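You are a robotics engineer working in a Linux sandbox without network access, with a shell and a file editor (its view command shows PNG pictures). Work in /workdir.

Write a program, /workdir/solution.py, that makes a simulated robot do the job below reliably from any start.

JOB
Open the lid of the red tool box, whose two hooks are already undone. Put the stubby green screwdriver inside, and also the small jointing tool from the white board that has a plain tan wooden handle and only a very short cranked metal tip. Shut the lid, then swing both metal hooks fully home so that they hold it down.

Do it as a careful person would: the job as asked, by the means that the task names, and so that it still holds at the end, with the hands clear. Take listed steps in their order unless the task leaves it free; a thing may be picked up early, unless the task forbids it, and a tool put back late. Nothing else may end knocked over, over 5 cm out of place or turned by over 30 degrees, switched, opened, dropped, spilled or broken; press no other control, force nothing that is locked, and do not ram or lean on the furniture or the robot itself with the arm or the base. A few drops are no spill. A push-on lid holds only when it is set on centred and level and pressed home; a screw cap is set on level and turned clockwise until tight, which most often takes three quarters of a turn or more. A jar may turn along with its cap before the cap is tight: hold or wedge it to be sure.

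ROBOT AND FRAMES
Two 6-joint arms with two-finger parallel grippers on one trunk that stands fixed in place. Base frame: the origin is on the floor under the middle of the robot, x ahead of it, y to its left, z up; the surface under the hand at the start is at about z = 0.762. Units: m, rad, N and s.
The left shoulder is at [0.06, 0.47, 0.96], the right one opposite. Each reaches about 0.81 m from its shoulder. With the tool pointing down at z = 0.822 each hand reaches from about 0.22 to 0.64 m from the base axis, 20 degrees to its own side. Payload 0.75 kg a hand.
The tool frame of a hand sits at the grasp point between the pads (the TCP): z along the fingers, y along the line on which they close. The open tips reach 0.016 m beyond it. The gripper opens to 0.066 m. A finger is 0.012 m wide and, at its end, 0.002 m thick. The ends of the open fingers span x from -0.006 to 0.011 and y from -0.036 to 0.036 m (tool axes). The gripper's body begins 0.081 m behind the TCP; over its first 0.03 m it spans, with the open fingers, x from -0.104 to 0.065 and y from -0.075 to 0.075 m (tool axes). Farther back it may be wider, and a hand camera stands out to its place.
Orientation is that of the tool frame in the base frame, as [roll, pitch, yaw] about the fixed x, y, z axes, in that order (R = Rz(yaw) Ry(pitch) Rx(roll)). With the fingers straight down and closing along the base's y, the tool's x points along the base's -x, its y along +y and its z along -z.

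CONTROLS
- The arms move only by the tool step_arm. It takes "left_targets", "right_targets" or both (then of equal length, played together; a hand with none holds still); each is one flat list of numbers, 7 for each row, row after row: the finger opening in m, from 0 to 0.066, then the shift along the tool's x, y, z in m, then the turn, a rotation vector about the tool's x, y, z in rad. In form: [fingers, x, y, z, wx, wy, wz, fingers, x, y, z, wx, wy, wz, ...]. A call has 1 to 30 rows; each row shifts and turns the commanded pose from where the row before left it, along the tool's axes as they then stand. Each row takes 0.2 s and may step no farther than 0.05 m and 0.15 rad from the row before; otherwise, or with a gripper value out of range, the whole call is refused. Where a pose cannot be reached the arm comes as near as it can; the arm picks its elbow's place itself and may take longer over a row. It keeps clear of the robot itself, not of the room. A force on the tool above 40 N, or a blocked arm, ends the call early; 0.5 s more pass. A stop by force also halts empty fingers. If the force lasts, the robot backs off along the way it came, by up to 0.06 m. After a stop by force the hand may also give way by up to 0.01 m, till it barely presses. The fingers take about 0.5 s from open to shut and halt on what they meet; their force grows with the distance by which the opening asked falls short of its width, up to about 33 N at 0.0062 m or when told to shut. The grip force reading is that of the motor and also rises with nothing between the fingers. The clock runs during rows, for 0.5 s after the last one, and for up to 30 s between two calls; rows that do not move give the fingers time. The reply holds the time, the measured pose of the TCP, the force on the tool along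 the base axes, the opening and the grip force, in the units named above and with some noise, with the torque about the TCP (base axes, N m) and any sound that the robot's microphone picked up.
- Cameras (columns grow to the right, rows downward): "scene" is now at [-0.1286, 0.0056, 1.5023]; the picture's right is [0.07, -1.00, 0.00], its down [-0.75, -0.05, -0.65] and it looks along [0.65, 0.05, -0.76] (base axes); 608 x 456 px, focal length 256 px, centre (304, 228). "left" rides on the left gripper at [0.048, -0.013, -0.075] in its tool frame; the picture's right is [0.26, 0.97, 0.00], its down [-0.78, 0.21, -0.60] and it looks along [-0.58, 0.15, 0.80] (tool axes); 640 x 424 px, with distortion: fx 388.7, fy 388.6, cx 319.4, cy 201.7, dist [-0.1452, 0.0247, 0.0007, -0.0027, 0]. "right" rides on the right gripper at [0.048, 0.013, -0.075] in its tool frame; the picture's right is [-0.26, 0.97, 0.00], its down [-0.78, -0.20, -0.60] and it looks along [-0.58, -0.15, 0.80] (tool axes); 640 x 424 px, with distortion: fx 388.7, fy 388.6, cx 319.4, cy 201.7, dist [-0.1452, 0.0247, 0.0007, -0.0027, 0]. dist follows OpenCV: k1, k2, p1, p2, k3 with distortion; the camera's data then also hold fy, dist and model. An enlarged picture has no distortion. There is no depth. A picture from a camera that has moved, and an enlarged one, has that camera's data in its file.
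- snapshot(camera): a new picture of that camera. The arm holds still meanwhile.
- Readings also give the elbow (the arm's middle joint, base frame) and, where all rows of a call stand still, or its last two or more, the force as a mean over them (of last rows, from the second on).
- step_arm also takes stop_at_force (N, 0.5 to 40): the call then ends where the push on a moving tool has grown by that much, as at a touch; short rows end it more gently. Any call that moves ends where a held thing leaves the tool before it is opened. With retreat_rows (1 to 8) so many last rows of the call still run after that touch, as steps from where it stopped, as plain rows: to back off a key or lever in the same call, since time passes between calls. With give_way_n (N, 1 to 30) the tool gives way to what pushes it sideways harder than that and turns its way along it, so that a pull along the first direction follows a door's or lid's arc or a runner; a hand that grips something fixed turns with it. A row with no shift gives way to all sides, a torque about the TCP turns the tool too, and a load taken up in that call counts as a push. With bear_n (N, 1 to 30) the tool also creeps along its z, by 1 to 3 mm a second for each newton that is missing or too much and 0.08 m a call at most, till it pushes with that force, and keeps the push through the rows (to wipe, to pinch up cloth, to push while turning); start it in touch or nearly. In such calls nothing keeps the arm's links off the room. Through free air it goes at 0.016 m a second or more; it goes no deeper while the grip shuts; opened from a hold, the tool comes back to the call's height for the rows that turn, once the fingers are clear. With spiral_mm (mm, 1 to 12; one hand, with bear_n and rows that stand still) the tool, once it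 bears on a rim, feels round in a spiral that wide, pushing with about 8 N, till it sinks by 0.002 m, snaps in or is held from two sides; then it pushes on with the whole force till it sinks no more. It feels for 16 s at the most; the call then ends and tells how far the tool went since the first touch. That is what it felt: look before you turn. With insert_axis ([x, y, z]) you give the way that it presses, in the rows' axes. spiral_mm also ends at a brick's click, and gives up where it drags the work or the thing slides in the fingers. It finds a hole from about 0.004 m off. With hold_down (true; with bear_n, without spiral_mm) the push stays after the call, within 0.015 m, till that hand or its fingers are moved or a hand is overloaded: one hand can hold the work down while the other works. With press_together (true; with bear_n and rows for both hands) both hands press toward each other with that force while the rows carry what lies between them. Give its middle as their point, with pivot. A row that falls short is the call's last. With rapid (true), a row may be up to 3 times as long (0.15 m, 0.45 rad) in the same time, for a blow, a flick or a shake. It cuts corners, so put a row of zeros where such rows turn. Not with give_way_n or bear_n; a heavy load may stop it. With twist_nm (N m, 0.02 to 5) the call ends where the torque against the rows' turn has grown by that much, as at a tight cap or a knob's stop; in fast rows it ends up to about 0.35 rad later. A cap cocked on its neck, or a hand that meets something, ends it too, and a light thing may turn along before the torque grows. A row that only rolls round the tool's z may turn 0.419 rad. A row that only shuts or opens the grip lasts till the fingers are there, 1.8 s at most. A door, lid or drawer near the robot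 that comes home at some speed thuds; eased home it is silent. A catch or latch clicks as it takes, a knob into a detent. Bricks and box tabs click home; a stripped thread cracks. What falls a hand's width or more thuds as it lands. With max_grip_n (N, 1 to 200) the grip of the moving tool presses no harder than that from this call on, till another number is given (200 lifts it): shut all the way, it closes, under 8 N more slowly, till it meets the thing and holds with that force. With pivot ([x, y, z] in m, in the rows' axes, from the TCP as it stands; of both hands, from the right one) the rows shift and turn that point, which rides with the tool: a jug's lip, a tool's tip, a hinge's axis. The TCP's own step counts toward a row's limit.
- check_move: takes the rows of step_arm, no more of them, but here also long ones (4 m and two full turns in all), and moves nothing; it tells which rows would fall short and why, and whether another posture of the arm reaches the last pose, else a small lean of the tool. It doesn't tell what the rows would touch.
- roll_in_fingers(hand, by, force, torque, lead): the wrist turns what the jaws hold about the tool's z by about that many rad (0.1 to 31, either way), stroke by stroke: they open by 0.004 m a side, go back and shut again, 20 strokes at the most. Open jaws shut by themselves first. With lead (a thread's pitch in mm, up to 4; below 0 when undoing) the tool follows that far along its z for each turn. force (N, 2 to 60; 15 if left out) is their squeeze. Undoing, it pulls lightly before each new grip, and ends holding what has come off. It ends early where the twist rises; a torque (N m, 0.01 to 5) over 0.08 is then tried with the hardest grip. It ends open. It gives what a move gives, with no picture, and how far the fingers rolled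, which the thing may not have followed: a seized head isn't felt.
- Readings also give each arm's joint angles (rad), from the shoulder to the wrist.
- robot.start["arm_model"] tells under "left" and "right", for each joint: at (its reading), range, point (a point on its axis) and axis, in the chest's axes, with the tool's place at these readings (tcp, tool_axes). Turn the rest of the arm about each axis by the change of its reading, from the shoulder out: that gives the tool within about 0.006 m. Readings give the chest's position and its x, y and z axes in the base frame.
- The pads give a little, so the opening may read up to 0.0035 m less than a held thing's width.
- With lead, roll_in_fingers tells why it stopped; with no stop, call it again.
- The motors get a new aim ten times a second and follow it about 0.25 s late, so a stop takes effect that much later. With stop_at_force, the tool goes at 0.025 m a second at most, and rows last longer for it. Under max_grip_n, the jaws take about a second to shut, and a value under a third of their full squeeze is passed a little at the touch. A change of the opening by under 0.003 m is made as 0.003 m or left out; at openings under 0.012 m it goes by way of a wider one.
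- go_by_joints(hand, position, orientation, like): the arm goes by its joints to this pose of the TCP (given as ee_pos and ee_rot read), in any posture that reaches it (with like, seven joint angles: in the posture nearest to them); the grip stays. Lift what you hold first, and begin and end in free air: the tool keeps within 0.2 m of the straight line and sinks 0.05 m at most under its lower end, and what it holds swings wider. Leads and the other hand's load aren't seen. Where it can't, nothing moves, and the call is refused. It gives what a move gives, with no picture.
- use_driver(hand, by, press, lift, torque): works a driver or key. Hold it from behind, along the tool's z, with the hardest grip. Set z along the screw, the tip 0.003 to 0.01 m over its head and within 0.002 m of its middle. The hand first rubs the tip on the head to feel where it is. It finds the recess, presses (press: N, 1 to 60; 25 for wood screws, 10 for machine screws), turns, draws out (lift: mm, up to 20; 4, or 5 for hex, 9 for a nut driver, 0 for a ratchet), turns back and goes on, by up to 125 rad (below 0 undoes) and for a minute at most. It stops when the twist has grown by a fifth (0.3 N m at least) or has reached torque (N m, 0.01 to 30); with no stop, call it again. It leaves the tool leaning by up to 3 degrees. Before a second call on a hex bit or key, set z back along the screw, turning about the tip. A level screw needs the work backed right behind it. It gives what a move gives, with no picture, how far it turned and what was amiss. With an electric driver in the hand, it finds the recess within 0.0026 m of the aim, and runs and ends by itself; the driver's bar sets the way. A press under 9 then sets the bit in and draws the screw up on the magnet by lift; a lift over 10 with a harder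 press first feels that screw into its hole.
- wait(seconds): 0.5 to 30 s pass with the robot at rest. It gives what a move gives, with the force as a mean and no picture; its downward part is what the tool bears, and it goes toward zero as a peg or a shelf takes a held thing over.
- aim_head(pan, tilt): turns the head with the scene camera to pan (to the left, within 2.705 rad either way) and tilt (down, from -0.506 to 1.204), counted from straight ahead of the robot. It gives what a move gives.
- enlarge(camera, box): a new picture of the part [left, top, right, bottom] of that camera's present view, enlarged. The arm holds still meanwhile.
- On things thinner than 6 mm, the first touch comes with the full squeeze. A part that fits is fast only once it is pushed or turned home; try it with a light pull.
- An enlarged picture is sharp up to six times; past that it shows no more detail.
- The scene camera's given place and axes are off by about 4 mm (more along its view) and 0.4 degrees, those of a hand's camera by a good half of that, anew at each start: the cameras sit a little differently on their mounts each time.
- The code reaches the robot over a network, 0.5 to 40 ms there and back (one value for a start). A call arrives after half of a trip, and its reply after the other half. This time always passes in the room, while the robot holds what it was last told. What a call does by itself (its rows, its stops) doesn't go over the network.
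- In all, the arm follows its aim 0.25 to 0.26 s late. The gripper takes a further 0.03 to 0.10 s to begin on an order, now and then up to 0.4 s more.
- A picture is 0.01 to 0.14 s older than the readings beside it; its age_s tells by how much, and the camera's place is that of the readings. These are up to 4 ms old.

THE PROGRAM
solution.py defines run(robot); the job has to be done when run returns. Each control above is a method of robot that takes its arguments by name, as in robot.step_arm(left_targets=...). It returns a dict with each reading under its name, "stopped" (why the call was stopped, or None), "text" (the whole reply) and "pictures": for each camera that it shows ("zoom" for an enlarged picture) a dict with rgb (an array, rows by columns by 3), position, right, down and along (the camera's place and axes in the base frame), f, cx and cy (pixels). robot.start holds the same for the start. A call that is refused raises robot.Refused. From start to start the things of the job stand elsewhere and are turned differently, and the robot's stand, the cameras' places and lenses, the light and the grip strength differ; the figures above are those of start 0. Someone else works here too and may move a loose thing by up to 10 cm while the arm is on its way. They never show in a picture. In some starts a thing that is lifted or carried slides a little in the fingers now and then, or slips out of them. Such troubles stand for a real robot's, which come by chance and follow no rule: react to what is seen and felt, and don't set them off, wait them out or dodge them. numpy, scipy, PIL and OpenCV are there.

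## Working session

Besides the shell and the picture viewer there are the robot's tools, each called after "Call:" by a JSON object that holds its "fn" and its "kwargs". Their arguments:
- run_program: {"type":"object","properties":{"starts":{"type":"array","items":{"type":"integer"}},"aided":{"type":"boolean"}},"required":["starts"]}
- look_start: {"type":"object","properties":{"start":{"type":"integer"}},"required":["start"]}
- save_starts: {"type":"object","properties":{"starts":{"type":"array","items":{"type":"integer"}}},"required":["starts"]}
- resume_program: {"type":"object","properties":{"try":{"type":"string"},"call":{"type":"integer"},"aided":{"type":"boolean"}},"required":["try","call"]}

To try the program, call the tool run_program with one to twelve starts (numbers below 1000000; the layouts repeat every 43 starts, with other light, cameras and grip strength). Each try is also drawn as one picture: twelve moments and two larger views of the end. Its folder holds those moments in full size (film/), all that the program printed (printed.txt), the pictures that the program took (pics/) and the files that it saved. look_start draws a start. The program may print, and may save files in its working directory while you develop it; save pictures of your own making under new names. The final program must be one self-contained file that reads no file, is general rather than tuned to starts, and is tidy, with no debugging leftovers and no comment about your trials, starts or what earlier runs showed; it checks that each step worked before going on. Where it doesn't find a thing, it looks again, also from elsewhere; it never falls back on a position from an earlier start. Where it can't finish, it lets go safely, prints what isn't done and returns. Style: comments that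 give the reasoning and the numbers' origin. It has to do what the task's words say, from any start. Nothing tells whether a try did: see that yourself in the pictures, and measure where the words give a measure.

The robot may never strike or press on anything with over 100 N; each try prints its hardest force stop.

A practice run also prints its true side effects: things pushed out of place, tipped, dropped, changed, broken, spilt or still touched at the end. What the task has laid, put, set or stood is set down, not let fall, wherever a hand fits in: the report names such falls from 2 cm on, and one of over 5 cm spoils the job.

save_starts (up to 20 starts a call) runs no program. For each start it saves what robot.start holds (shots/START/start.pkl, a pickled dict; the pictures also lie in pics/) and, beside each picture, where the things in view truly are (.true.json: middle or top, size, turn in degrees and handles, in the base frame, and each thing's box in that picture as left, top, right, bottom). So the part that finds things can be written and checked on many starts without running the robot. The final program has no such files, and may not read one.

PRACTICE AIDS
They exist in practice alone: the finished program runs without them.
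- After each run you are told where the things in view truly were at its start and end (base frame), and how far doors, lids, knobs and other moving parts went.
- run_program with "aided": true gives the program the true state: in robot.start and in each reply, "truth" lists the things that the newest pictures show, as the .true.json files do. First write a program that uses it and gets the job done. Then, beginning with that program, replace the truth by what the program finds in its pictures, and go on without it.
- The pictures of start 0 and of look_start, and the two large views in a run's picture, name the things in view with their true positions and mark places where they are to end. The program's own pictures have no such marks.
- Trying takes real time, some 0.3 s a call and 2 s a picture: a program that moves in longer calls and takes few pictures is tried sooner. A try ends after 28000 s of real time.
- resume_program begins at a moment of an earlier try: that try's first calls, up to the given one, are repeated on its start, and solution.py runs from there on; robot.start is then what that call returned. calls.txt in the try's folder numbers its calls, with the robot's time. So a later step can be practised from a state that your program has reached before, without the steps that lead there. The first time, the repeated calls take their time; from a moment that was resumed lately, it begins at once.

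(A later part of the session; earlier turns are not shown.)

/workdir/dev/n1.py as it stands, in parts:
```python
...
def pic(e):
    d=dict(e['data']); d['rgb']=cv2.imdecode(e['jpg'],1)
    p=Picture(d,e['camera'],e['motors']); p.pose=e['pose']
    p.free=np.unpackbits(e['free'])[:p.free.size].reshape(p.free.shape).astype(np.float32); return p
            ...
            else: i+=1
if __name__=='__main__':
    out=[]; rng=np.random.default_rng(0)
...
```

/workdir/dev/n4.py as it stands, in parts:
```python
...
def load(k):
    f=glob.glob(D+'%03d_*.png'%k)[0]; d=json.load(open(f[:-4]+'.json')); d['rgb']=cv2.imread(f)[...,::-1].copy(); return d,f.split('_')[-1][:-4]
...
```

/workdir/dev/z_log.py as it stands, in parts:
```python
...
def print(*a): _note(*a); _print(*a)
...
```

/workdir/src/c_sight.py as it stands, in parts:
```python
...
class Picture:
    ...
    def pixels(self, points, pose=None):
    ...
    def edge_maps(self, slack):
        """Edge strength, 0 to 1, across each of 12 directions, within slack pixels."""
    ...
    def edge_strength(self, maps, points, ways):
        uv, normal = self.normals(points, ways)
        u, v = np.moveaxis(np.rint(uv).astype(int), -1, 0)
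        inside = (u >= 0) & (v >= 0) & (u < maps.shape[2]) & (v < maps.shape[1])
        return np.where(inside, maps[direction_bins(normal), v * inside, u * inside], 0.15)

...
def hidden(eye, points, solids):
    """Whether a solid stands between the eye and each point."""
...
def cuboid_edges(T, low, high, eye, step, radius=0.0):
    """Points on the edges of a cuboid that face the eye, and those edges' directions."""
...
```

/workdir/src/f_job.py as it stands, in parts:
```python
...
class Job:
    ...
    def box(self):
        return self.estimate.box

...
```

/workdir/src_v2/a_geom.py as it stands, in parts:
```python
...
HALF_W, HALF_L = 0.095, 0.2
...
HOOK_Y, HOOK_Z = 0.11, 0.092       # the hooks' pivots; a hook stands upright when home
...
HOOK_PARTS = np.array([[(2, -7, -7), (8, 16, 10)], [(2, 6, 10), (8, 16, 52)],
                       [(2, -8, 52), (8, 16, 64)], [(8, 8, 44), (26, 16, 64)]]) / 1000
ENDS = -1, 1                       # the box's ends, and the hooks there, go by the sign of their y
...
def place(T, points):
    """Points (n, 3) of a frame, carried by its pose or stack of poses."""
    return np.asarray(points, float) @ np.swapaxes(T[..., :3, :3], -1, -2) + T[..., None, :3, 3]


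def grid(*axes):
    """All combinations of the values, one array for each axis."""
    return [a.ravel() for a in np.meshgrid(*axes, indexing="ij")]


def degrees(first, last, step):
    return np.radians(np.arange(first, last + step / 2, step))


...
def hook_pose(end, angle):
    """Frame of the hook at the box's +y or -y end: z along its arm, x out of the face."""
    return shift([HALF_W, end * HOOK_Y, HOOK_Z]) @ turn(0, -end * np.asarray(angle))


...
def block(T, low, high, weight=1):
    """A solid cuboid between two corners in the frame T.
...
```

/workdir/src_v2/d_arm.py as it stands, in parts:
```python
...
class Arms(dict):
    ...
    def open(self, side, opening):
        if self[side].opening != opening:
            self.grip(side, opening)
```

View /tmp/s737.png

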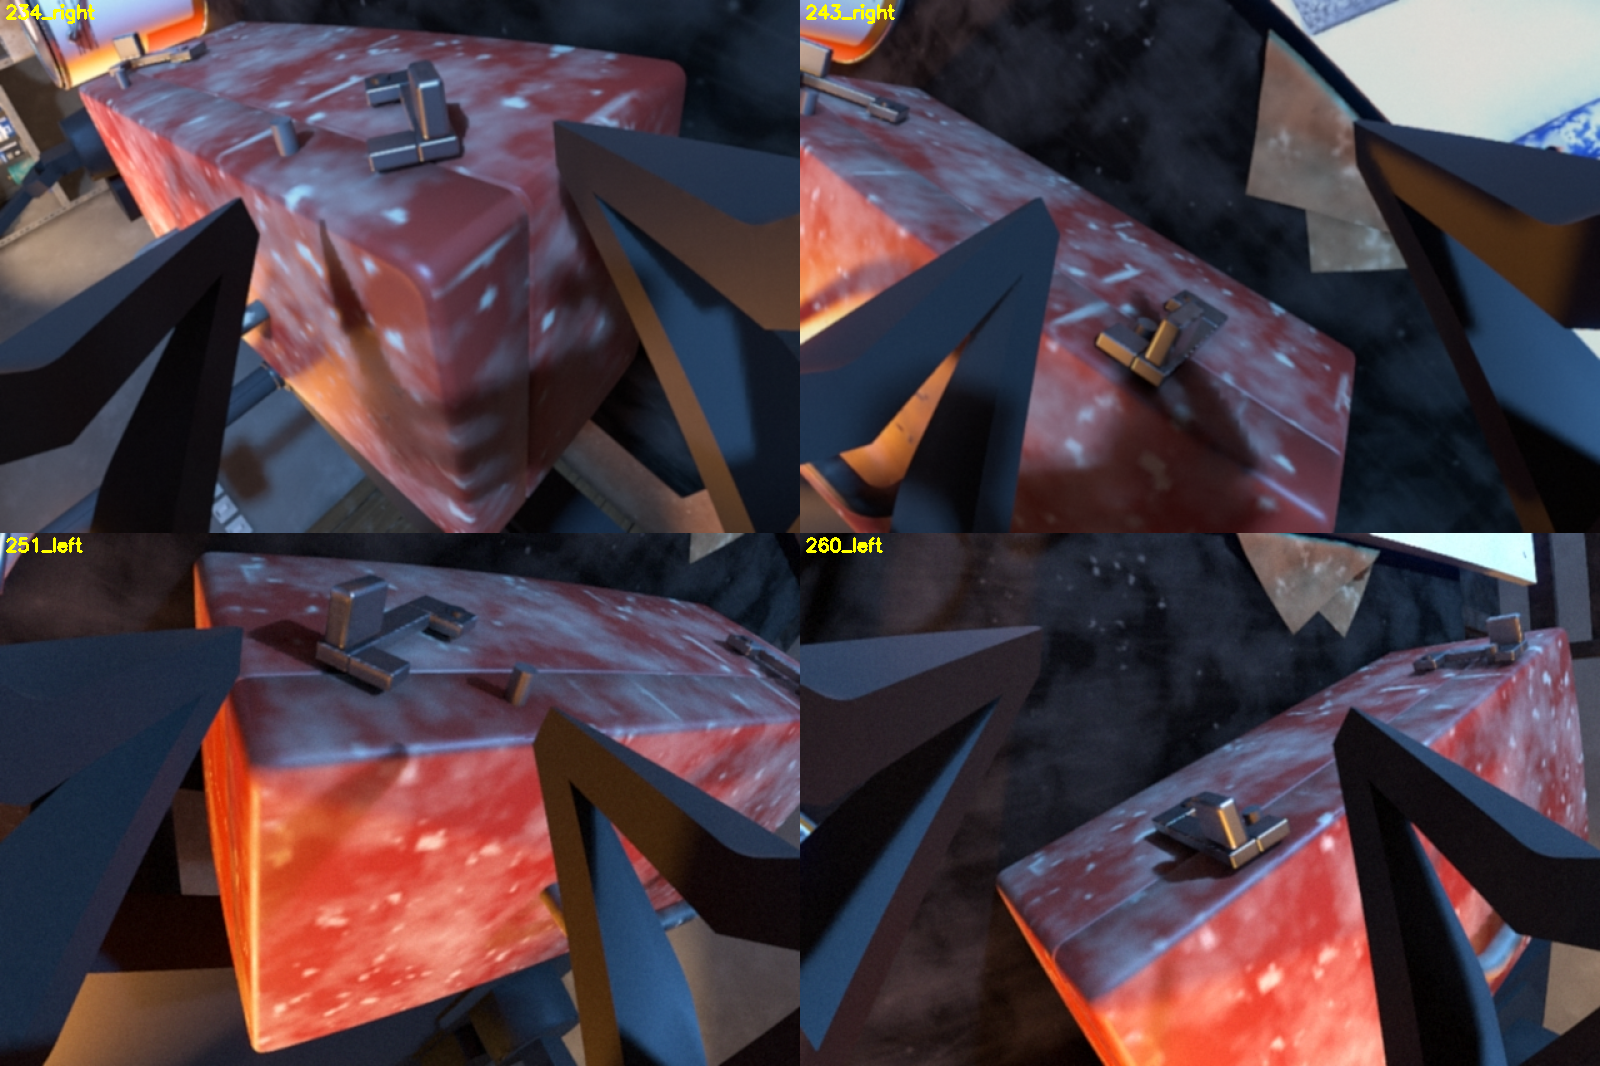

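```bash
cd /workdir && cat > dev/n5.py <<'E'
from n1 import *
out=[]
for f in sorted(glob.glob('/workdir/runs/04[1-8]*/log.pkl')+glob.glob('/workdir/runs/0[56]*/log.pkl')):
    L=pickle.load(open(f,'rb'))
    for e in L:
        if not e['what'].startswith('check_hook'): continue
        p=pic(e); box=e['box']
        # the end looked at
        c=[np.linalg.norm(p.pixels(place(box,[[HALF_W,end*HOOK_Y,0.12]]))[0]-np.array(p.rgb.shape[1::-1])/2) for end in ENDS]
        end=ENDS[int(np.argmin(c))]
        at=place(box,[[HALF_W,end*HOOK_Y,0.12]])[0]
        hs=[t for n,t in e['truth'].items() if 'hook' in n and np.linalg.norm(np.array(t['centre'])-at)<0.06 and t['call']==e['call']]
        if not hs: continue
        out.append(dict(name=f.split('/')[-2],end=end,true=hs[0]['now'],e={k:e[k] for k in ('data','jpg','camera','motors','pose','free','box')}))
pickle.dump(out,open('/tmp/hookset.pkl','wb'))
print(len(out),sum(o['e']['camera']==0 for o in out),sorted(o['true'] for o in out if o['true']>0.5))
E
cd dev; OMP_NUM_THREADS=1 python n5.py
```

```text
104 24 [1.2, 11.3, 11.3, 11.3, 15.8, 15.8, 15.8, 38.7, 38.7, 38.7]
```

```bash
cd /workdir && sed -i "s/if not e\['what'\].startswith('check_hook'): continue/if not e['what'].startswith(('check_hook','shut_hook')): continue/; s/if not hs: continue/if not hs or hs[0]['now']>45: continue/" dev/n5.py && cd dev && OMP_NUM_THREADS=1 python n5.py && cat > n6.py <<'E'
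from n1 import *
H=pickle.load(open('/tmp/hookset.pkl','rb'))
A=degrees(-12,20,1)
def table(p,box,end,slack,hide,moves,angles=A):
    maps=p.edge_maps(slack); out=[]
    for a in angles:
        T=box@hook_pose(end,a); parts=HOOK_PARTS*[1,end,1]; P=[];W=[]
        for i,(lo,hi) in enumerate(parts):
            pts,w=cuboid_edges(T,lo,hi,p.eye,0.002)
            if hide:
                keep=~hidden(p.eye,pts,[block(T,*q) for j,q in enumerate(parts) if j!=i]); pts,w=pts[keep],w[keep]
            P.append(pts);W.append(w)
        P=np.concatenate(P);W=np.concatenate(W)
        out.append(p.edge_strength(maps,P+moves[:,None],W).mean(1))
    return np.array(out)
if __name__=='__main__':
    y,z=grid(np.arange(-6,6.1,1),np.arange(-5,5.1,1)); R=[]
    for h in H[int(sys.argv[1])::2]:
        p=pic(h['e']); box=h['e']['box']; moves=0.001*np.c_[0*y,y,z]@box[:3,:3].T
        R.append(dict(name=h['name'],end=h['end'],true=h['true'],cam=h['e']['camera'],T={(s,k):table(p,box,h['end'],s,k,moves) for s in (0,1) for k in (0,1)}))
    pickle.dump(R,open(f'/tmp/hookres{sys.argv[1]}.pkl','wb'))
E
export OMP_NUM_THREADS=1; python n6.py 0 & python n6.py 1; wait; cat > n7.py <<'E'
import pickle,numpy as np
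np.set_printoptions(precision=1,suppress=True,linewidth=150)
R=pickle.load(open('/tmp/hookres0.pkl','rb'))+pickle.load(open('/tmp/hookres1.pkl','rb')); R=[r for r in R if r['true']<19]
y,z=[a.ravel() for a in np.meshgrid(np.arange(-6,6.1,1),np.arange(-5,5.1,1),indexing='ij')]; A=np.arange(-12,21)
for cam in 'head','hand':
  S=[r for r in R if (r['cam']==0)==(cam=='head')]; print(cam,len(S))
  for key in S[0]['T']:
    for pen in 1,0.003,0.001,0:
        e=np.array([A[(r['T'][key]-pen*(y*y+z*z)).max(1).argmax()]-r['true'] for r in S])
        print('  slack,hide',key,'pen',pen,'mean %.2f sd %.2f'%(e.mean(),e.std()),np.percentile(e,[0,2,10,50,90,98,100]))
E
python n7.py
```

```text
112 24 [1.2, 11.3, 11.3, 11.3, 11.3, 13.4, 15.8, 15.8, 15.8, 15.8, 18.0, 18.7, 38.7, 38.7, 38.7, 38.7]
head 24
  slack,hide (0, 0) pen 1 mean 0.42 sd 1.53 [-4.  -3.5 -1.   1.   2.   2.5  3. ]
  slack,hide (0, 0) pen 0.003 mean -0.58 sd 0.95 [-3.  -2.5 -1.7 -1.   0.7  1.   1. ]
  slack,hide (0, 0) pen 0.001 mean -0.88 sd 0.88 [-3.  -2.5 -2.  -1.   0.   1.   1. ]
  slack,hide (0, 0) pen 0 mean -1.17 sd 1.31 [-6.  -4.6 -2.  -1.   0.   1.   1. ]
  slack,hide (0, 1) pen 1 mean 0.29 sd 1.51 [-4.  -3.5 -1.   1.   1.7  2.5  3. ]
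  slack,hide (0, 1) pen 0.003 mean -0.67 sd 0.94 [-3.  -2.5 -2.  -1.   0.   1.   1. ]
  slack,hide (0, 1) pen 0.001 mean -0.79 sd 0.91 [-3.  -2.5 -2.  -1.   0.   1.   1. ]
  slack,hide (0, 1) pen 0 mean -0.92 sd 0.81 [-3.  -2.5 -2.  -1.   0.   0.5  1. ]
  slack,hide (1, 0) pen 1 mean 0.54 sd 1.41 [-4.  -3.5 -0.7  1.   2.   2.   2. ]
  slack,hide (1, 0) pen 0.003 mean -0.46 sd 0.58 [-2.  -1.5 -1.   0.   0.   0.   0. ]
  slack,hide (1, 0) pen 0.001 mean -0.50 sd 0.65 [-2.  -1.5 -1.  -0.5  0.   0.5  1. ]
  slack,hide (1, 0) pen 0 mean -0.71 sd 0.54 [-2.  -1.5 -1.  -1.   0.   0.   0. ]
  slack,hide (1, 1) pen 1 mean 0.42 sd 1.44 [-4.  -3.5 -1.   1.   2.   2.   2. ]
  slack,hide (1, 1) pen 0.003 mean -0.38 sd 0.63 [-2.  -1.5 -1.   0.   0.   0.5  1. ]
  slack,hide (1, 1) pen 0.001 mean -0.58 sd 0.64 [-2.  -1.5 -1.  -1.   0.   0.5  1. ]
  slack,hide (1, 1) pen 0 mean -0.75 sd 0.52 [-2.  -1.5 -1.  -1.   0.   0.   0. ]
hand 84
  slack,hide (0, 0) pen 1 mean 0.28 sd 1.79 [-4.  -4.  -1.8  0.   2.   4.5  5.7]
  slack,hide (0, 0) pen 0.003 mean -0.45 sd 1.50 [-3.  -3.  -2.  -1.   1.   4.2  5. ]
  slack,hide (0, 0) pen 0.001 mean -0.44 sd 1.73 [-3.  -3.  -2.  -1.   1.   4.8  6. ]
  slack,hide (0, 0) pen 0 mean -0.65 sd 1.89 [-6.  -5.  -2.3 -1.   1.   4.8  6. ]
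  slack,hide (0, 1) pen 1 mean 0.30 sd 1.74 [-4.  -4.  -1.3  0.   2.   4.4  5. ]
  slack,hide (0, 1) pen 0.003 mean -0.46 sd 1.63 [-4.  -3.  -2.  -1.   1.1  4.2  5. ]
  slack,hide (0, 1) pen 0.001 mean -0.57 sd 1.57 [-3.  -3.  -2.  -1.   1.   4.2  5. ]
  slack,hide (0, 1) pen 0 mean -0.52 sd 1.79 [-3.  -3.  -2.  -1.   1.   4.8  7. ]
  slack,hide (1, 0) pen 1 mean 0.21 sd 1.39 [-4.  -3.  -1.   0.   2.   3.2  4.2]
  slack,hide (1, 0) pen 0.003 mean -0.56 sd 1.20 [-4.  -3.  -2.  -1.   1.   2.8  3.7]
  slack,hide (1, 0) pen 0.001 mean -0.79 sd 1.36 [-3.  -3.  -2.  -1.   0.2  2.4  6. ]
  slack,hide (1, 0) pen 0 mean -1.09 sd 1.69 [-6.  -4.7 -3.  -1.   0.2  3.5  6. ]
  slack,hide (1, 1) pen 1 mean 0.16 sd 1.36 [-4.  -3.3 -1.1  0.   1.9  2.4  3. ]
  slack,hide (1, 1) pen 0.003 mean -0.59 sd 1.24 [-4.  -3.  -2.  -1.   1.   2.2  3.7]
  slack,hide (1, 1) pen 0.001 mean -0.78 sd 1.33 [-3.  -3.  -2.  -1.   0.2  3.7  5. ]
  slack,hide (1, 1) pen 0 mean -0.81 sd 1.84 [-3.2 -3.  -3.  -1.   1.   5.3  7. ]
```

```bash
cd /workdir && cmp solution.py final_v3.py && echo same && wc -l src/*.py solution.py && ls runs 2>/dev/null | tail -5; ls; python dev/inside.py 061
```

```text
same
   407 src/a_geom.py
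   349 src/b_plans.py
   370 src/c_sight.py
   168 src/d_arm.py
   152 src/e_things.py
   719 src/f_job.py
  2151 solution.py
  4316 total
061_start751
061_start752
061_start756
061_start763
061_start768
__pycache__
dev
final_v1.py
final_v2.py
final_v3.py
hk.sh
mk.sh
mont.py
n.sh
pics
r.sh
runs
shots
sl.sh
solution.py
src
src_v2
start0
tab.py
view
runs/061_start736 ['117_left.png', '154_right.png', '171_left.png']
runs/061_start737 ['088_left.png', '167_left.png', '201_right.png', '243_right.png', '260_left.png']
runs/061_start738 ['106_left.png', '118_left.png', '156_right.png']
runs/061_start739 ['117_left.png', '154_right.png']
runs/061_start740 ['118_left.png', '154_right.png']
runs/061_start741 ['141_left.png', '175_right.png', '244_left.png']
runs/061_start742 ['133_right.png', '170_left.png', '182_left.png', '248_right.png', '265_right.png']
runs/061_start751 ['136_left.png', '175_right.png', '219_right.png', '236_left.png']
runs/061_start752 ['161_right.png', '195_right.png', '235_right.png']
runs/061_start756 ['148_left.png', '216_right.png', '256_right.png', '273_left.png']
runs/061_start763 ['106_left.png', '118_left.png', '156_right.png']
runs/061_start768 ['108_left.png', '119_left.png', '155_right.png', '175_left.png']
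```

```bash
cd /workdir && cat src/f_job.py
```

```text
# ---------------------------------------------------------------- the job
SLIDE, LID = "slide", "lid"        # a piece of work is named by these, a tool or a hook's end
Held = namedtuple("Held", "tool side grasp way_back opening")
# A tool in full sight scores over SURE; other tools, edges and shadows seldom reach LIKELY.
LIKELY, SURE = 0.46, 0.55
SHADE = 0.07                       # about what the shade in the box takes off a score


class Unseen(Trouble):
    """No camera can be brought to a place."""


def holds(tool, width):
    """Whether the fingers stand as they do on a tool's handle, which tapers."""
    return -0.009 < width - 2 * tool.radius < 0.006


def nearest_first(places, point):
    return sorted(places, key=lambda entry: np.linalg.norm(entry[0][:2] - point[:2]))


class Job:
    def __init__(self, robot):
        self.robot = robot
        self.estimate = Estimate()
        self.arms = Arms(robot, self.estimate)
        self.overview = Picture(robot.start["pictures"]["scene"], HEAD, None)
        self.home = None                   # where the box belongs
        self.last_seen = None              # where it stood, unless a hand has been at it since
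        self.tin = None
        self.calibrated = False
        self.places = {}                   # of the tools outside the box, as last seen
        self.lost = {}                     # where those were last whose place isn't known
        self.misses = dict.fromkeys(TOOLS, 0)
        self.rescues = dict.fromkeys(TOOLS, 0)             # tries to take it from within the box
        self.stowed = {}                   # of those laid in it, in its frame
        self.held = None
        self.pushes = dict.fromkeys(ENDS, 0)
        self.undone = dict.fromkeys(ENDS, HOOK_UNDONE)     # how far each hook stands open
        self.hooked = set()
        self.setbacks = 0                  # tries that have failed since the last step that worked
        self.slides = 0
        self.way_out = []                  # the moves that take the hands safely off their work

    @property
    def box(self):
        return self.estimate.box

    @property
    def lid(self):
        return self.estimate.lid

    # ------------------------------------------------------------ what is in the way
    def room(self, weight=1, but=None):
        """The solids beside the box.  The weight is for when a hand is to come close to them."""
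        tin = [] if self.tin is None else tin_solids(self.tin, weight)
        tools = [tool_solids(tool, pose) for tool, pose in self.places.items() if tool is not but]
        return sum(tools, BODY + tin + [slab(TABLE, weight)])

    def room_for(self, tool, box):
        """What a hand that stows a tool has to mind."""
        inside = [tool_solids(other, box @ pose) for other, pose in self.stowed.items()]
        return sum(inside, self.room(3, tool))

    def obstacles(self, side):
        """All that a travelling arm keeps off: also the board behind the box, with its clutter."""
        solids = self.room() + [slab(TABLE + 0.07)] + arm_solids(-side, self.arms[-side].q)
        if self.home is not None:
            board = place(self.home, OUTLINE)[:, 0].max() + 0.04
            solids += [slab(CLUTTER_TOP, start=board), *box_solids(self.box, self.lid)]
        return solids

    # ------------------------------------------------------------ getting about
    def travel(self, side, pose):
        arm = self.arms[side]
        ways = plan_travels(side, arm.q, joints(side, pose)[0], arm.opening, self.obstacles(side),
                            arm.load)
        way = next(filter(partial(self.arms.can_go, side), itertools.islice(ways, 30)), None)
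        if way is None:
            raise Trouble(f"the {arm.name} arm finds no free way")
        self.arms.play({side: way}, FAST)

    def park(self, *sides):
        """Takes hands up and aside, out of the scene camera's sight of the bench."""
        for side in sides or NAME:
            rest = shift([0.28, -0.55 * side, 1.16]) @ DOWN
            if apart(self.arms[side].pose, rest)[0] > 0.05:
                self.travel(side, rest)

    def approach(self, side, path, opening):
        """Goes to the first pose of a path at the box and looks.  Returns the path, corrected.

        Where the lid's angle proves different, the path's first three poses go with the lid.
        """
        box, lid = self.box, self.lid
        self.arms.open(side, opening)
        self.travel(side, path[0])
        self.check_box(self.look(side))
        if apart(box, self.box)[0] > 0.025:
            raise Trouble("the box has been moved")
        self.last_seen = None
        swung = lid_pose((self.lid - lid) * (np.arange(len(path)) < 3))
        return self.box @ swung @ inv(box) @ path

    def letting_go(self, side, opening, path):
        return [partial(self.arms.open, side, opening),
                partial(self.arms.follow, side, path, 2 * SLOW)]

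    def leave(self, way_out=None):
        """Takes the hands off their work.  If that is interrupted, a further call goes on."""
        self.way_out = way_out or self.way_out
        while self.way_out:
            self.way_out[0]()
            del self.way_out[0]

    # ------------------------------------------------------------ looking
    def develop(self, data, camera):
        picture = Picture(data, camera, self.arms[camera].motors if camera else None)
        picture.pose = self.estimate.camera(picture)
        balls = [arm_balls(side, arm.q, arm.width, arm.load) for side, arm in self.arms.items()]
        picture.mask(*(np.concatenate(part) for part in zip(*balls)))
        return picture

    def look(self, side):
        return self.develop(self.robot.snapshot(camera=NAME[side])["pictures"][NAME[side]], side)

    def zoom(self, point, radius):
        """The scene camera's enlarged picture of what lies within this radius of a point."""
        size = np.array(self.overview.rgb.shape[1::-1])
        half = radius * self.overview.focal[0] / np.linalg.norm(point - self.overview.eye)
        half = np.minimum(half * size / size[1], size / 2)
        middle = np.clip(self.overview.pixels(np.asarray(point)), half, size - half)
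        frame = [int(round(value)) for value in np.r_[middle - half, middle + half]]
        return self.develop(self.robot.enlarge(camera="scene", box=frame)["pictures"]["zoom"], HEAD)

    def view(self, side, target, distance, wish=-Z, near=None):
        """Takes a hand's camera to see a point, and looks."""
        arm = self.arms[side]
        plan = plan_view(target, distance, wish, side, arm.mount, arm.q if near is None else near,
                         self.obstacles(side))
        if not plan:
            raise Unseen(f"the {arm.name} camera can't be brought to look")
        self.arms.open(side, OPEN)
        self.travel(side, plan.path[0])
        return self.look(side)

    def side_for(self, point):
        """The arm on a point's side; the other one makes way."""
        side = LEFT if point[1] > 0 else RIGHT
        self.park(-side)
        return side

    def learn(self, picture):
        tin = [] if self.tin is None else tin_solids(self.tin)
        return self.estimate.learn(picture, BODY[:1] + tin)

    def check_box(self, picture):
        """Refines the box's pose from a hand's picture, or else from the scene camera's."""
        if not self.learn(picture) and not self.learn(self.zoom(self.box[:3, 3] + 0.1 * Z, 0.27)):
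            raise Trouble("the box is not where it was")

    def survey(self):
        """Finds out where the box and the tin stand, and whether the box is open."""
        self.park()
        picture = self.zoom([0.42, 0, TABLE + 0.1], 0.42)
        self.find_tin(picture)
        self.find_box(picture)
        if self.home is None:
            self.find_front()
            self.home = self.box
        elif self.last_seen is not None and apart(self.last_seen, self.box)[0] > 0.015:
            self.home = self.box @ inv(self.last_seen) @ self.home     # someone else has moved it
        self.last_seen = self.box

    def find_box(self, picture):
        """Searches the whole bench each time: near a wrong place the long edges may fit as well."""
        angles = [0] if self.home is None else [0, LID_OPEN]
        found = [(*search_box(picture, angle), angle) for angle in angles]
        note("lid", np.round([f[0] for f in found], 2))
        _, x, y, yaw, angle = max(found, key=lambda fit: fit[0] + 0.05 * (fit[-1] == self.lid))
        if not angle and self.home is not None:    # shut, the box looks alike from front and back
            yaw += np.pi * (np.cos(yaw - yaw_of(self.home)) < 0)
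        far, turned = apart(self.box, on_bench(x, y, yaw))
        if far > 0.012 or turned > 0.07:
            self.estimate.set_box(on_bench(x, y, yaw), 0.01)
        self.estimate.loosen_box(0.004)
        self.estimate.set_lid(angle)
        if not self.learn(self.zoom(self.box[:3, 3] + 0.1 * Z, 0.29)):
            raise Trouble("the tool box is not to be seen")

    def find_front(self):
        """Turns the box's frame so that its x points to the side with the hooks."""
        self.estimate.x[2] += np.pi * (self.box[0, 0] > 0)
        picture = self.zoom(place(self.box, [[HALF_W, 0, 0.1]])[0], 0.17)
        self.learn(picture)
        scores = [hook_scores(picture, self.box, end) for end in ENDS]
        note("front", [(float(s.max().round(2)), float(np.median(s).round(2)), int(s.argmax() - 10)) for s in scores])
        self.estimate.x[2] -= np.pi * (np.mean([s.max() - np.median(s) for s in scores]) < 0.12)

    def find_tin(self, picture):
        """Finds the tin, the one tall thing beside the box."""
        score, tin = search_tin(picture, search_tin(picture)[1])
        if self.tin is None or score > 0.7:        # else the open lid hides it
            self.tin = tin
        note("tin", score, tin)

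    def calibrate(self):
        """Shows the box to each hand's camera from two postures, to learn that arm's offsets."""
        for side in NAME:
            middle = self.box[:3, 3] + 0.1 * Z
            inward = unit((middle - shoulder(side)) * [1, 1, 0])
            for wish in (0.7 * inward - Z, 0.5 * np.cross(inward, Z) * side - 0.2 * inward - Z):
                self.check_box(self.view(side, middle - 0.04 * inward, 0.33, wish))
            self.park(side)
        self.home = self.last_seen = self.box
        self.calibrated = True

    # ------------------------------------------------------------ the lid
    def take_handle(self, side, path):
        path = self.approach(side, path, BAR_OPENING)
        self.way_out[:0] = self.letting_go(side, BAR_OPENING, path[1::-1])
        self.arms.move(side, between(path[0], path[1], 0.6))
        self.arms.settle(side, path[1])
        if not 0.005 < self.arms.grip(side, 0, 20) < 0.017:
            raise Trouble("the fingers missed the lid's handle")
        return path

    def lowering(self, side, path):
        """The moves that ease the lid home by its handle and let go, from where it is held.

        The hand aims 3 mm low, so that the lid rests before the fingers open.
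        """
        down = np.array([*path[:-2], slide(2, -0.003) @ path[-2]])
        return [partial(self.arms.follow, side, down, SLOW / 2, ease=0.03),
                partial(self.estimate.set_lid, 0), *self.letting_go(side, BAR_OPENING, path[-2:])]

    def raising(self, side, swing):
        """The moves that carry the lid to wide open on the forked fingers and draw them off."""
        return [partial(self.arms.follow, side, swing[2:-1], ease=0.015),
                partial(self.estimate.set_lid, LID_OPEN),
                partial(self.arms.follow, side, swing[-2:], 2 * SLOW)]

    def relay(self, side, pose):
        """Makes ready for the other hand to take the lid over from this one, at this pose.

        Under the lid's weight the hand lags, which is made up for once; still the lid stands a few
        degrees off, and the box has slid some millimetres.  Should the handing over fail, the
        other hand has to be gone before the lid goes back.
        """
        self.arms.move(side, pose)
        self.estimate.set_lid(RELAY, 0.045)
        self.estimate.loosen_box(0.006)
        self.way_out.insert(0, partial(self.park, -side))

    def lid_plans(self):
        """Plans for the handle and the fork, with their paths in the box's frame."""
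        ease, *plans = plan_lid(self.box, self.room())
        if ease < -0.5:
            raise Trouble("the lid is out of reach")
        return [plan and plan._replace(path=inv(self.box) @ plan.path) for plan in plans]

    def open_lid(self):
        handle, fork = self.lid_plans()
        path = self.take_handle(handle.side, self.box @ handle.path)
        self.way_out = self.lowering(handle.side, path[-2::-1])
        if fork:
            self.arms.move(handle.side, path[2:-1])
            self.relay(handle.side, path[-2])
            swing = self.approach(fork.side, self.box @ fork.path, OPEN)
            self.way_out[:0] = self.letting_go(fork.side, OPEN, swing[2::-1])
            self.arms.move(fork.side, between(swing[0], swing[1], 0.4))
            self.arms.move(fork.side, swing[1:3])
            self.leave([*self.letting_go(handle.side, BAR_OPENING, path[-2:]),
                        partial(self.park, handle.side), *self.raising(fork.side, swing)])
        else:
            # The grip ends 10 mm short of the lid's stop, lest the box tip; the lid goes the rest
            # on the open fingers.  They open 5 mm a side only: a tip that digs into the lid sticks.
            short = between(path[-2], path[-3], 0.01 / apart(path[-2], path[-3])[0])
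            self.arms.move(handle.side, [*path[2:-2], short], ease=0.01)
            self.estimate.set_lid(LID_OPEN)
            self.leave(self.letting_go(handle.side, 0.022, np.array([short, *path[-2:]])))

    def shut_lid(self):
        handle, fork = self.lid_plans()
        if fork:
            swing = self.approach(fork.side, self.box @ fork.path[::-1], OPEN)[::-1]
            self.way_out = self.raising(fork.side, swing)
            self.arms.move(fork.side, between(swing[-1], swing[-2], 0.4))
            self.arms.move(fork.side, swing[-2:1:-1])
            self.relay(fork.side, swing[2])
        path = self.take_handle(handle.side, self.box @ handle.path[::-1])
        way_out = self.lowering(handle.side, path[1:])
        if fork:           # 3 degrees up take the lid off the fork, which would drag the box along
            self.arms.move(handle.side, self.box @ lid_pose(0.05) @ inv(self.box) @ path[1])
            way_out[:0] = [partial(self.arms.follow, fork.side, swing[2::-1]),
                           partial(self.park, fork.side)]
        self.leave(way_out)

    # ------------------------------------------------------------ the tools
    def sweep(self, tool):
        """Pictures of all places where a tool may lie, each with a middle and a radius to search.

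        The scene camera comes first.  Then the hands look, beginning where the tool was last, or
< truncated lines 306-423 >
...@ path
        self.lose(tool, pose)
        self.misses[tool] += 1
        self.way_out = self.letting_go(side, plan.opening, path[2::-1])
        self.arms.open(side, plan.opening)
        self.arms.settle(side, between(path[1], path[2], 0.25))
        self.arms.lower(side, path[2:3])
        width = self.arms.grip(side, 0)
        note("grip", tool.name, width)
        if not holds(tool, width):
            raise Trouble(f"the fingers missed the {tool.name}")
        self.misses[tool] -= 1
        grasp = grasp_of(pose, arm.pose)
        # A crank may hang down, if the tool lay on something or turns in the fingers.
        rolls = turn(0, np.sign(pose[2, 2]) * degrees(0, 90, 45))
        arm.load = np.concatenate([tool_balls(tool, inv(grasp) @ roll) for roll in rolls])
        self.held = Held(tool, side, grasp, np.array([path[3], path[1], arm.pose]), plan.opening)
        self.leave([partial(self.arms.follow, side, path[2:], 2 * SLOW)])

    def check_grip(self):
        """Tells whether a tool is still between the fingers, and forgets it if it isn't."""
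        if self.held:
            arm = self.arms[self.held.side]
            if not holds(self.held.tool, self.arms.grip(arm.side, 0)):
                self.lose(self.held.tool, arm.pose)
                self.held = arm.load = None
        return bool(self.held)

    def lay(self, way, opening):
        """Lowers the held tool along a way, from the first pose of it, and lets go."""
        tool, side, grasp = self.held[:3]
        arm = self.arms[side]
        self.way_out = [partial(self.arms.follow, side, way[::-1], 2 * SLOW)]
        self.arms.settle(side, way[0], 0.005)
        self.arms.lower(side, way[1:], 1.5 * SLOW)
        if not self.check_grip():
            raise Trouble(f"the {tool.name} has slipped out of the fingers")
        laid = arm.pose @ inv(grasp)
        self.held = arm.load = None
        self.lost[tool] = laid[:3, 3]
        self.leave(self.letting_go(side, opening, way[::-1]))
        return laid

    def put(self):
        """Lays the held tool in the box, and looks that it is there."""
        tool, side, grasp, way_back, _ = self.held
        if self.in_box(way_back[-1, :3, 3]):       # it had fallen in: it is only set down afresh
            laid = self.put_back()
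        else:
            plan = self.lid and plan_put(tool, grasp, self.box, self.room_for(tool, self.box), side)
            if not plan:
                self.put_back()
                raise Trouble(f"the {tool.name} can't be laid in the box as it was held")
            laid = self.lay(self.approach(side, plan.path[::-1], 0), plan.opening)
        self.stowed[tool] = inv(self.box) @ laid
        picture = self.view(side, middle_of(tool, laid), 0.3)
        self.learn(picture)
        floor = np.r_[laid[:2, 3], TABLE + WALL + tool.radius]
        score, state = self.matches(tool, picture, floor, 0.08, degrees(0, 355, 5))[0]
        note("  inside", round(float(score), 2), state)
        # The fingers held it down to the floor, so a faint match in the shade there is believed,
        # and one elsewhere only if it is beyond doubt.
        pose = lying(tool, state) if score > 0.37 and self.in_box(state) else self.find(tool, SURE)
        if pose is None:
            print(f"The {tool.name} was laid on the box's floor, but is not to be seen there.")
        elif self.in_box(pose[:3, 3]):
            self.stowed[tool] = inv(self.box) @ pose
        else:
            del self.stowed[tool]
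            self.places[tool] = pose
            raise Trouble(f"the {tool.name} has not stayed in the box")

    def put_back(self):
        self.travel(self.held.side, self.held.way_back[0])
        return self.lay(self.held.way_back, self.held.opening)

    def stow(self, tool):
        fallen_in = self.in_box(self.places[tool][:3, 3])
        self.rescues[tool] += fallen_in
        _, plan = self.stow_plan(tool, self.box)
        if fallen_in and (not plan or self.rescues[tool] > 3):     # no hand fits in there
            self.stowed[tool] = inv(self.box) @ self.places.pop(tool)
        elif plan:
            self.pick(tool, plan)
            self.put()
        else:
            self.lose(tool, self.places[tool])
            raise Trouble(f"no hand can both take the {tool.name} and lay it in the box")

    # ------------------------------------------------------------ the hooks
    def hook_views(self, end):
        """Pictures of a hook: the scene camera's if it faces it, then a hand's from 3 sides."""
        target = place(self.box, [[HALF_W + 0.01, end * (HOOK_Y + 0.015), HOOK_Z + 0.03]])[0]
        if self.box[0, 0] < 0:
            self.park()
            yield self.zoom(target, 0.12)
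        side = LEFT if end * self.box[1, 1] > 0 else RIGHT
        self.park(-side)
        for aside in 0, 0.6, -0.6:
            with suppress(Unseen):
                yield self.view(side, target, 0.2, self.box[:3, :3] @ [-1, aside, -1])

    def check_hook(self, end):
        """Looks that a hook is home.  One picture errs by up to 4 degrees, so more may have a say.

        The oftener a hook was pushed, the likelier it is that a few degrees are such an error.
        """
        scores = np.zeros(len(HOOK_ANGLES))
        for picture in self.hook_views(end):
            self.check_box(picture)
            scores += hook_scores(picture, self.box, end)
            note("hook", end, scores.max().round(2), np.median(scores).round(2), scores.argmax() - 10)
            if -6.5 < np.degrees(HOOK_ANGLES[scores.argmax()]) < 2.5 + self.pushes[end]:
                return
        self.undone[end] = max(HOOK_ANGLES[scores.argmax()], 0)
        raise Trouble("a hook is not fully home")

    def shut_hook(self, end):
        plan = plan_hook(self.box, self.room(0.6), end, self.undone[end], seed=self.setbacks)
        if plan.merit < -0.015:
            raise Trouble("a hook is out of reach")
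        side, arm = plan.side, self.arms[plan.side]
        path = self.approach(side, plan.path, OPEN)
        self.way_out = [partial(self.arms.follow, side, path[::-1])]
        self.arms.move(side, between(path[0], path[1], 0.4))
        self.arms.settle(side, path[1], 0.003)
        self.arms.move(side, path[2:-1])
        self.arms.move(side, between(path[-2], path[-1], 0.5))     # each stop corrects the lag
        self.pushes[end] += 1
        # An outstretched arm yields across its reach, and the finger would slide off the tab.  So
        # the last press mostly follows that give.  The finger leaves up and outward, lest it drag
        # the tab back.
        inward = -end * self.box[:3, 1]
        beyond = (0.005 + 0.003 * self.pushes[end]) * (inward + 2 * arm.give(inward)) / 3
        self.arms.move(side, [path[-1], shift(beyond) @ path[-1]], pressing=True)
        note("hook pressed", (arm.pose[:3, 3] - path[-1, :3, 3]) @ self.box[:3, :3] * 1000)
        back = shift(self.box[:3, :3] @ [0.004, 0.012 * end, 0.012]) @ arm.pose
        self.leave([partial(self.arms.move, side, [back, path[0]], 2 * SLOW)])
        self.estimate.loosen_box(0.003)
        self.check_hook(end)
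        self.hooked.add(end)

    # ------------------------------------------------------------ sliding the box
    def ease(self, box, work):
        """The merit of the best way to do a piece of work with the box standing here."""
        if work == SLIDE:
            return min(map(merit, plan_slide(self.box, box, self.room()))) + 0.004
        if work == LID:
            return plan_lid(box, self.room())[0]
        if work in ENDS:                   # a finger that grazes the box still pushes the hook
            return plan_hook(box, self.room(0.6), work).merit + 0.005
        return 1 if self.in_box(self.places[work][:3, 3]) else self.stow_plan(work, box, 0.009)[0]

    def stands(self, shifts=(-0.02, 0, 0.02)):
        """Other places for the box as (cost, pose), the cheapest first.

        It stays within these shifts and 24 degrees of where it belongs, no nearer the board and
        little nearer the bench's edge.  That leaves 2 cm for what the pushes on the hooks add.
        A slide costs 6 mm of merit, each further one more, and 3 mm for each 0.1 m that the
        box's walls then stand off their place.
        """
        x, y, yaw = grid(shifts, shifts, degrees(-24, 24, 6))
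        boxes = shift(np.c_[x, y, 0 * x]) @ self.home @ turn(2, yaw)
        was, then = place(self.home, OUTLINE), place(boxes, OUTLINE)
        ways = np.linalg.norm(then - place(self.box, OUTLINE), axis=2).mean(1)
        free = ((ways > 0.015) & (then[..., 0].max(1) < was[:, 0].max() + 0.005)
                & (then[..., 0].min(1) > was[:, 0].min() - 0.025))
        costs = 0.006 + 0.003 * self.slides + 0.03 * np.linalg.norm(then - was, axis=2).mean(1)
        return [(costs[i], boxes[i]) for i in np.argsort(costs) if free[i]]

    def make_room(self, works):
        """Slides the open box if it is astray or stands badly for the work left.  Tells if it did.

        A place is worth the least merit of that work, up to 9 mm; at the present one a lack counts
        double, as a shut box offers no wall to take it by.  If no place will do for all the work,
        one is sought for the next piece alone.  To free a tool that has fallen beside it, the box
        may for a while go farther than the 5 cm and 30 degrees within which it has to end.
        """
        def worth(box, wanted, to_beat):
            least = 0.009
            for work in list(wanted):
                least = min(least, self.ease(box, work))
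                if least <= to_beat:       # at the next place this is likely to fail again
                    wanted.sort(key=lambda other: other != work)
                    break
            return least

        far, turned = apart(self.home, self.box)
        most = -0.011 if far > 0.04 or turned > np.radians(28) else 0.009
        for wanted in (list(works), [works[0]]):
            present = worth(self.box, wanted, -0.012)
            best = max(min(present, 2 * present, most) - 0.002 * self.setbacks, -0.012)
            wanted, goal = [SLIDE, *wanted], None
            for cost, stand in self.stands():
                if 0.009 - cost > best:
                    value = worth(stand, wanted, best + cost) - cost
                    best, goal = (value, stand) if value > best else (best, goal)
            if best > -0.012:
                break
        else:
            wider = self.stands(np.linspace(-0.08, 0.08, 5)) if works[0] in TOOLS else []
            goal = next((stand for _, stand in wider
                         if all(self.ease(stand, work) > 0.003 for work in wanted)), None)
        note("room", len(works), round(best * 1000), goal is not None and (twist(inv(self.box) @ goal)[[0, 1, 5]] * [1000, 1000, 57.3]).round())
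        if goal is not None:
            self.slide_box(goal)
        return goal is not None

    def slide_box(self, goal):
        first, paths = self.box, {}
        self.slides += 1
        for _, side, opening, path in plan_slide(first, goal, self.room()):
            path = paths[side] = self.approach(side, self.box @ inv(first) @ path, opening)
            self.way_out = [partial(self.arms.open, side, opening), *self.way_out,
                            partial(self.arms.back_off, side)]
            self.arms.move(side, between(path[0], path[1], 0.5))
            self.arms.settle(side, path[1])
            self.arms.grip(side, 0, 20)
            note("pinch", side, self.arms[side].width, (place(inv(self.box) @ self.arms[side].pose, [TIP])[0] * 1000).round())
        ways = {side: self.arms[side].along(path[2:-1]) for side, path in paths.items()}
        try:
            self.arms.play(ways, SLOW / 2)
        finally:                           # the box has come about as far as the hands have
            come = sum(apart(path[1], self.arms[side].pose)[0] for side, path in paths.items())
            whole = sum(apart(path[1], path[-2])[0] for path in paths.values())
            self.estimate.set_box(between(first, goal, come / whole), 0.006)
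        self.leave()

    # ------------------------------------------------------------ the order of things
    def do(self, work):
        if work in TOOLS:
            self.stow(work)
        elif work in ENDS:
            self.shut_hook(work)
        elif self.lid:
            self.shut_lid()
        else:
            self.open_lid()

    def advance(self):
        """Looks how things stand and does the next step.  Tells whether all is done."""
        self.check_grip()
        self.leave()
        if self.held:
            self.put()
        self.survey()
        missing = tuple(tool for tool in TOOLS if tool not in self.stowed)
        undone = tuple(end for end in sorted(ENDS, key=self.pushes.get) if end not in self.hooked)
        works = ((*missing, LID) if self.lid else (LID, *missing) * bool(missing)) + undone
        unplaced = [tool for tool in missing if tool not in self.places]
        if not self.calibrated:
            self.calibrate()
        elif unplaced:
            pose = self.find(unplaced[0])
            if pose is None:
                raise Trouble(f"the {unplaced[0].name} is not to be seen")
            self.places[unplaced[0]] = pose
        elif works:
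            if not (self.lid and self.make_room(works)):
                self.setbacks += 1
                self.do(works[0])
            self.setbacks = 0
        else:
            return True
        return False

    def give_up(self):
        """Sets down what is held, takes the hands away and says what is left to do."""
        def set_down():
            if self.check_grip():
                self.put_back()

        for step in self.leave, set_down, self.leave, self.park:
            with suppress(Trouble):
                step()
        left = [f"put the {tool.name} in the box" for tool in TOOLS if tool not in self.stowed]
        left += ["shut the lid"] * bool(left or self.lid)
        left += ["swing the hooks home"] * (len(self.hooked) < len(ENDS))
        print("Not done:", ", ".join(left or ["look the work over"]))


def run(robot):
    job = Job(robot)
    troubles = []
    for _ in range(70):                    # the job takes about a dozen steps if nothing goes amiss
        try:
            if job.advance():
                print("Both tools are in the box, the lid is shut and both hooks are home.",
                      f"The box stands {100 * apart(job.home, job.box)[0]:.1f} cm from its place.")
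                return
            troubles.append(None)
        except (Trouble, robot.Refused, ValueError) as trouble:    # the last: a degenerate fit
            print(f"Trying again, as {trouble}.")
            troubles.append("halted" if isinstance(trouble, Halted) else str(trouble))
            if troubles[-10:].count(troubles[-1]) > 4:
                break
    job.give_up()
```

```bash
cd /workdir && python dev/sheet2.py 061 /tmp/x061.png 736:154_right.png 737:260_left.png 738:156_right.png 739:154_right.png 740:154_right.png 741:175_right.png 742:265_right.png 751:175_right.png 752:235_right.png 756:273_left.png 763:156_right.png 768:155_right.png; cat dev/sheet2.py; cat dev/inside.py
```

```text
import sys, glob, numpy as np, cv2
# usage: run out start:pic start:pic ...
run,out=sys.argv[1:3]; ims=[]
for a in sys.argv[3:]:
    s,k=a.split(':'); f=glob.glob(f'runs/{run}_start{s}/pics/{int(k):03d}_*.png')[0]
    im=cv2.imread(f).astype(np.float32)/255
    im=np.uint8(255*np.clip(im/np.percentile(im[100:330,160:480],99),0,1)**0.6)
    im=cv2.resize(im[30:390,80:560],(400,300),interpolation=cv2.INTER_AREA)
    cv2.putText(im,a,(5,18),0,0.6,(0,255,255),2); ims.append(im)
while len(ims)%4: ims.append(0*ims[0])
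cv2.imwrite(out,np.vstack([np.hstack(ims[i:i+4]) for i in range(0,len(ims),4)]))
import sys, glob, json, os, numpy as np, cv2
# contact sheet of the looks into the open box: a hand's picture of the box's floor, then a survey
run=sys.argv[1]; dirs=sorted(glob.glob(f'runs/{run}_start*'), key=lambda d:int(d.split('start')[1]))
rows=[]
for d in dirs:
    found=[]
    names=sorted(glob.glob(d+'/pics/*.png'))
    for i,p in enumerate(names[:-1]):
        if not ('left' in p or 'right' in p) or '000_' in p or 'zoom' not in names[i+1]: continue
        j=json.load(open(p[:-4]+'.json'))
        e=np.array(j['position']); a=np.array(j['along'])
        if a[2]>-0.3: continue
        t=(0.78-e[2])/a[2]; h=e+t*a
        k=int(os.path.basename(p)[:3]); prev=int(os.path.basename(names[i-1])[:3])
        if 0.24<t<0.37 and h[0]<0.56 and -0.45<h[1]<0.2 and i>18 and k-prev>=8 and 'zoom' not in names[i-1] or (0.27<t<0.335 and h[0]<0.56 and i>18 and k-prev>=8): found.append(p)
    print(d,[os.path.basename(f) for f in found])
    ims=[]
    for f in found[:3]:
        im=cv2.imread(f).astype(np.float32)/255
        im=np.uint8(255*np.clip(im/np.percentile(im[100:330,160:480],99),0,1)**0.6)
        im=cv2.resize(im[30:390,80:560],(400,300),interpolation=cv2.INTER_AREA)
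        cv2.putText(im,d.split('start')[1]+' '+os.path.basename(f)[:-4],(5,18),0,0.6,(0,255,255),2); ims.append(im)
    while len(ims)<2: ims.append(np.zeros((300,400,3),np.uint8))
    rows.append(np.hstack(ims[:2]))
for k in range(0,len(rows),6):
    part=rows[k:k+6]
    while len(part)%2: part.append(0*part[0])
    cv2.imwrite(f'/tmp/inside_{run}_{k//6}.png', np.vstack([np.hstack(part[i:i+2]) for i in range(0,len(part),2)]))Traceback (most recent call last):
  File "/workdir/dev/sheet2.py", line 5, in <module>
    s,k=a.split(':'); f=glob.glob(f'runs/{run}_start{s}/pics/{int(k):03d}_*.png')[0]
                                                              ~~~^^^
ValueError: invalid literal for int() with base 10: '154_right.png'
```

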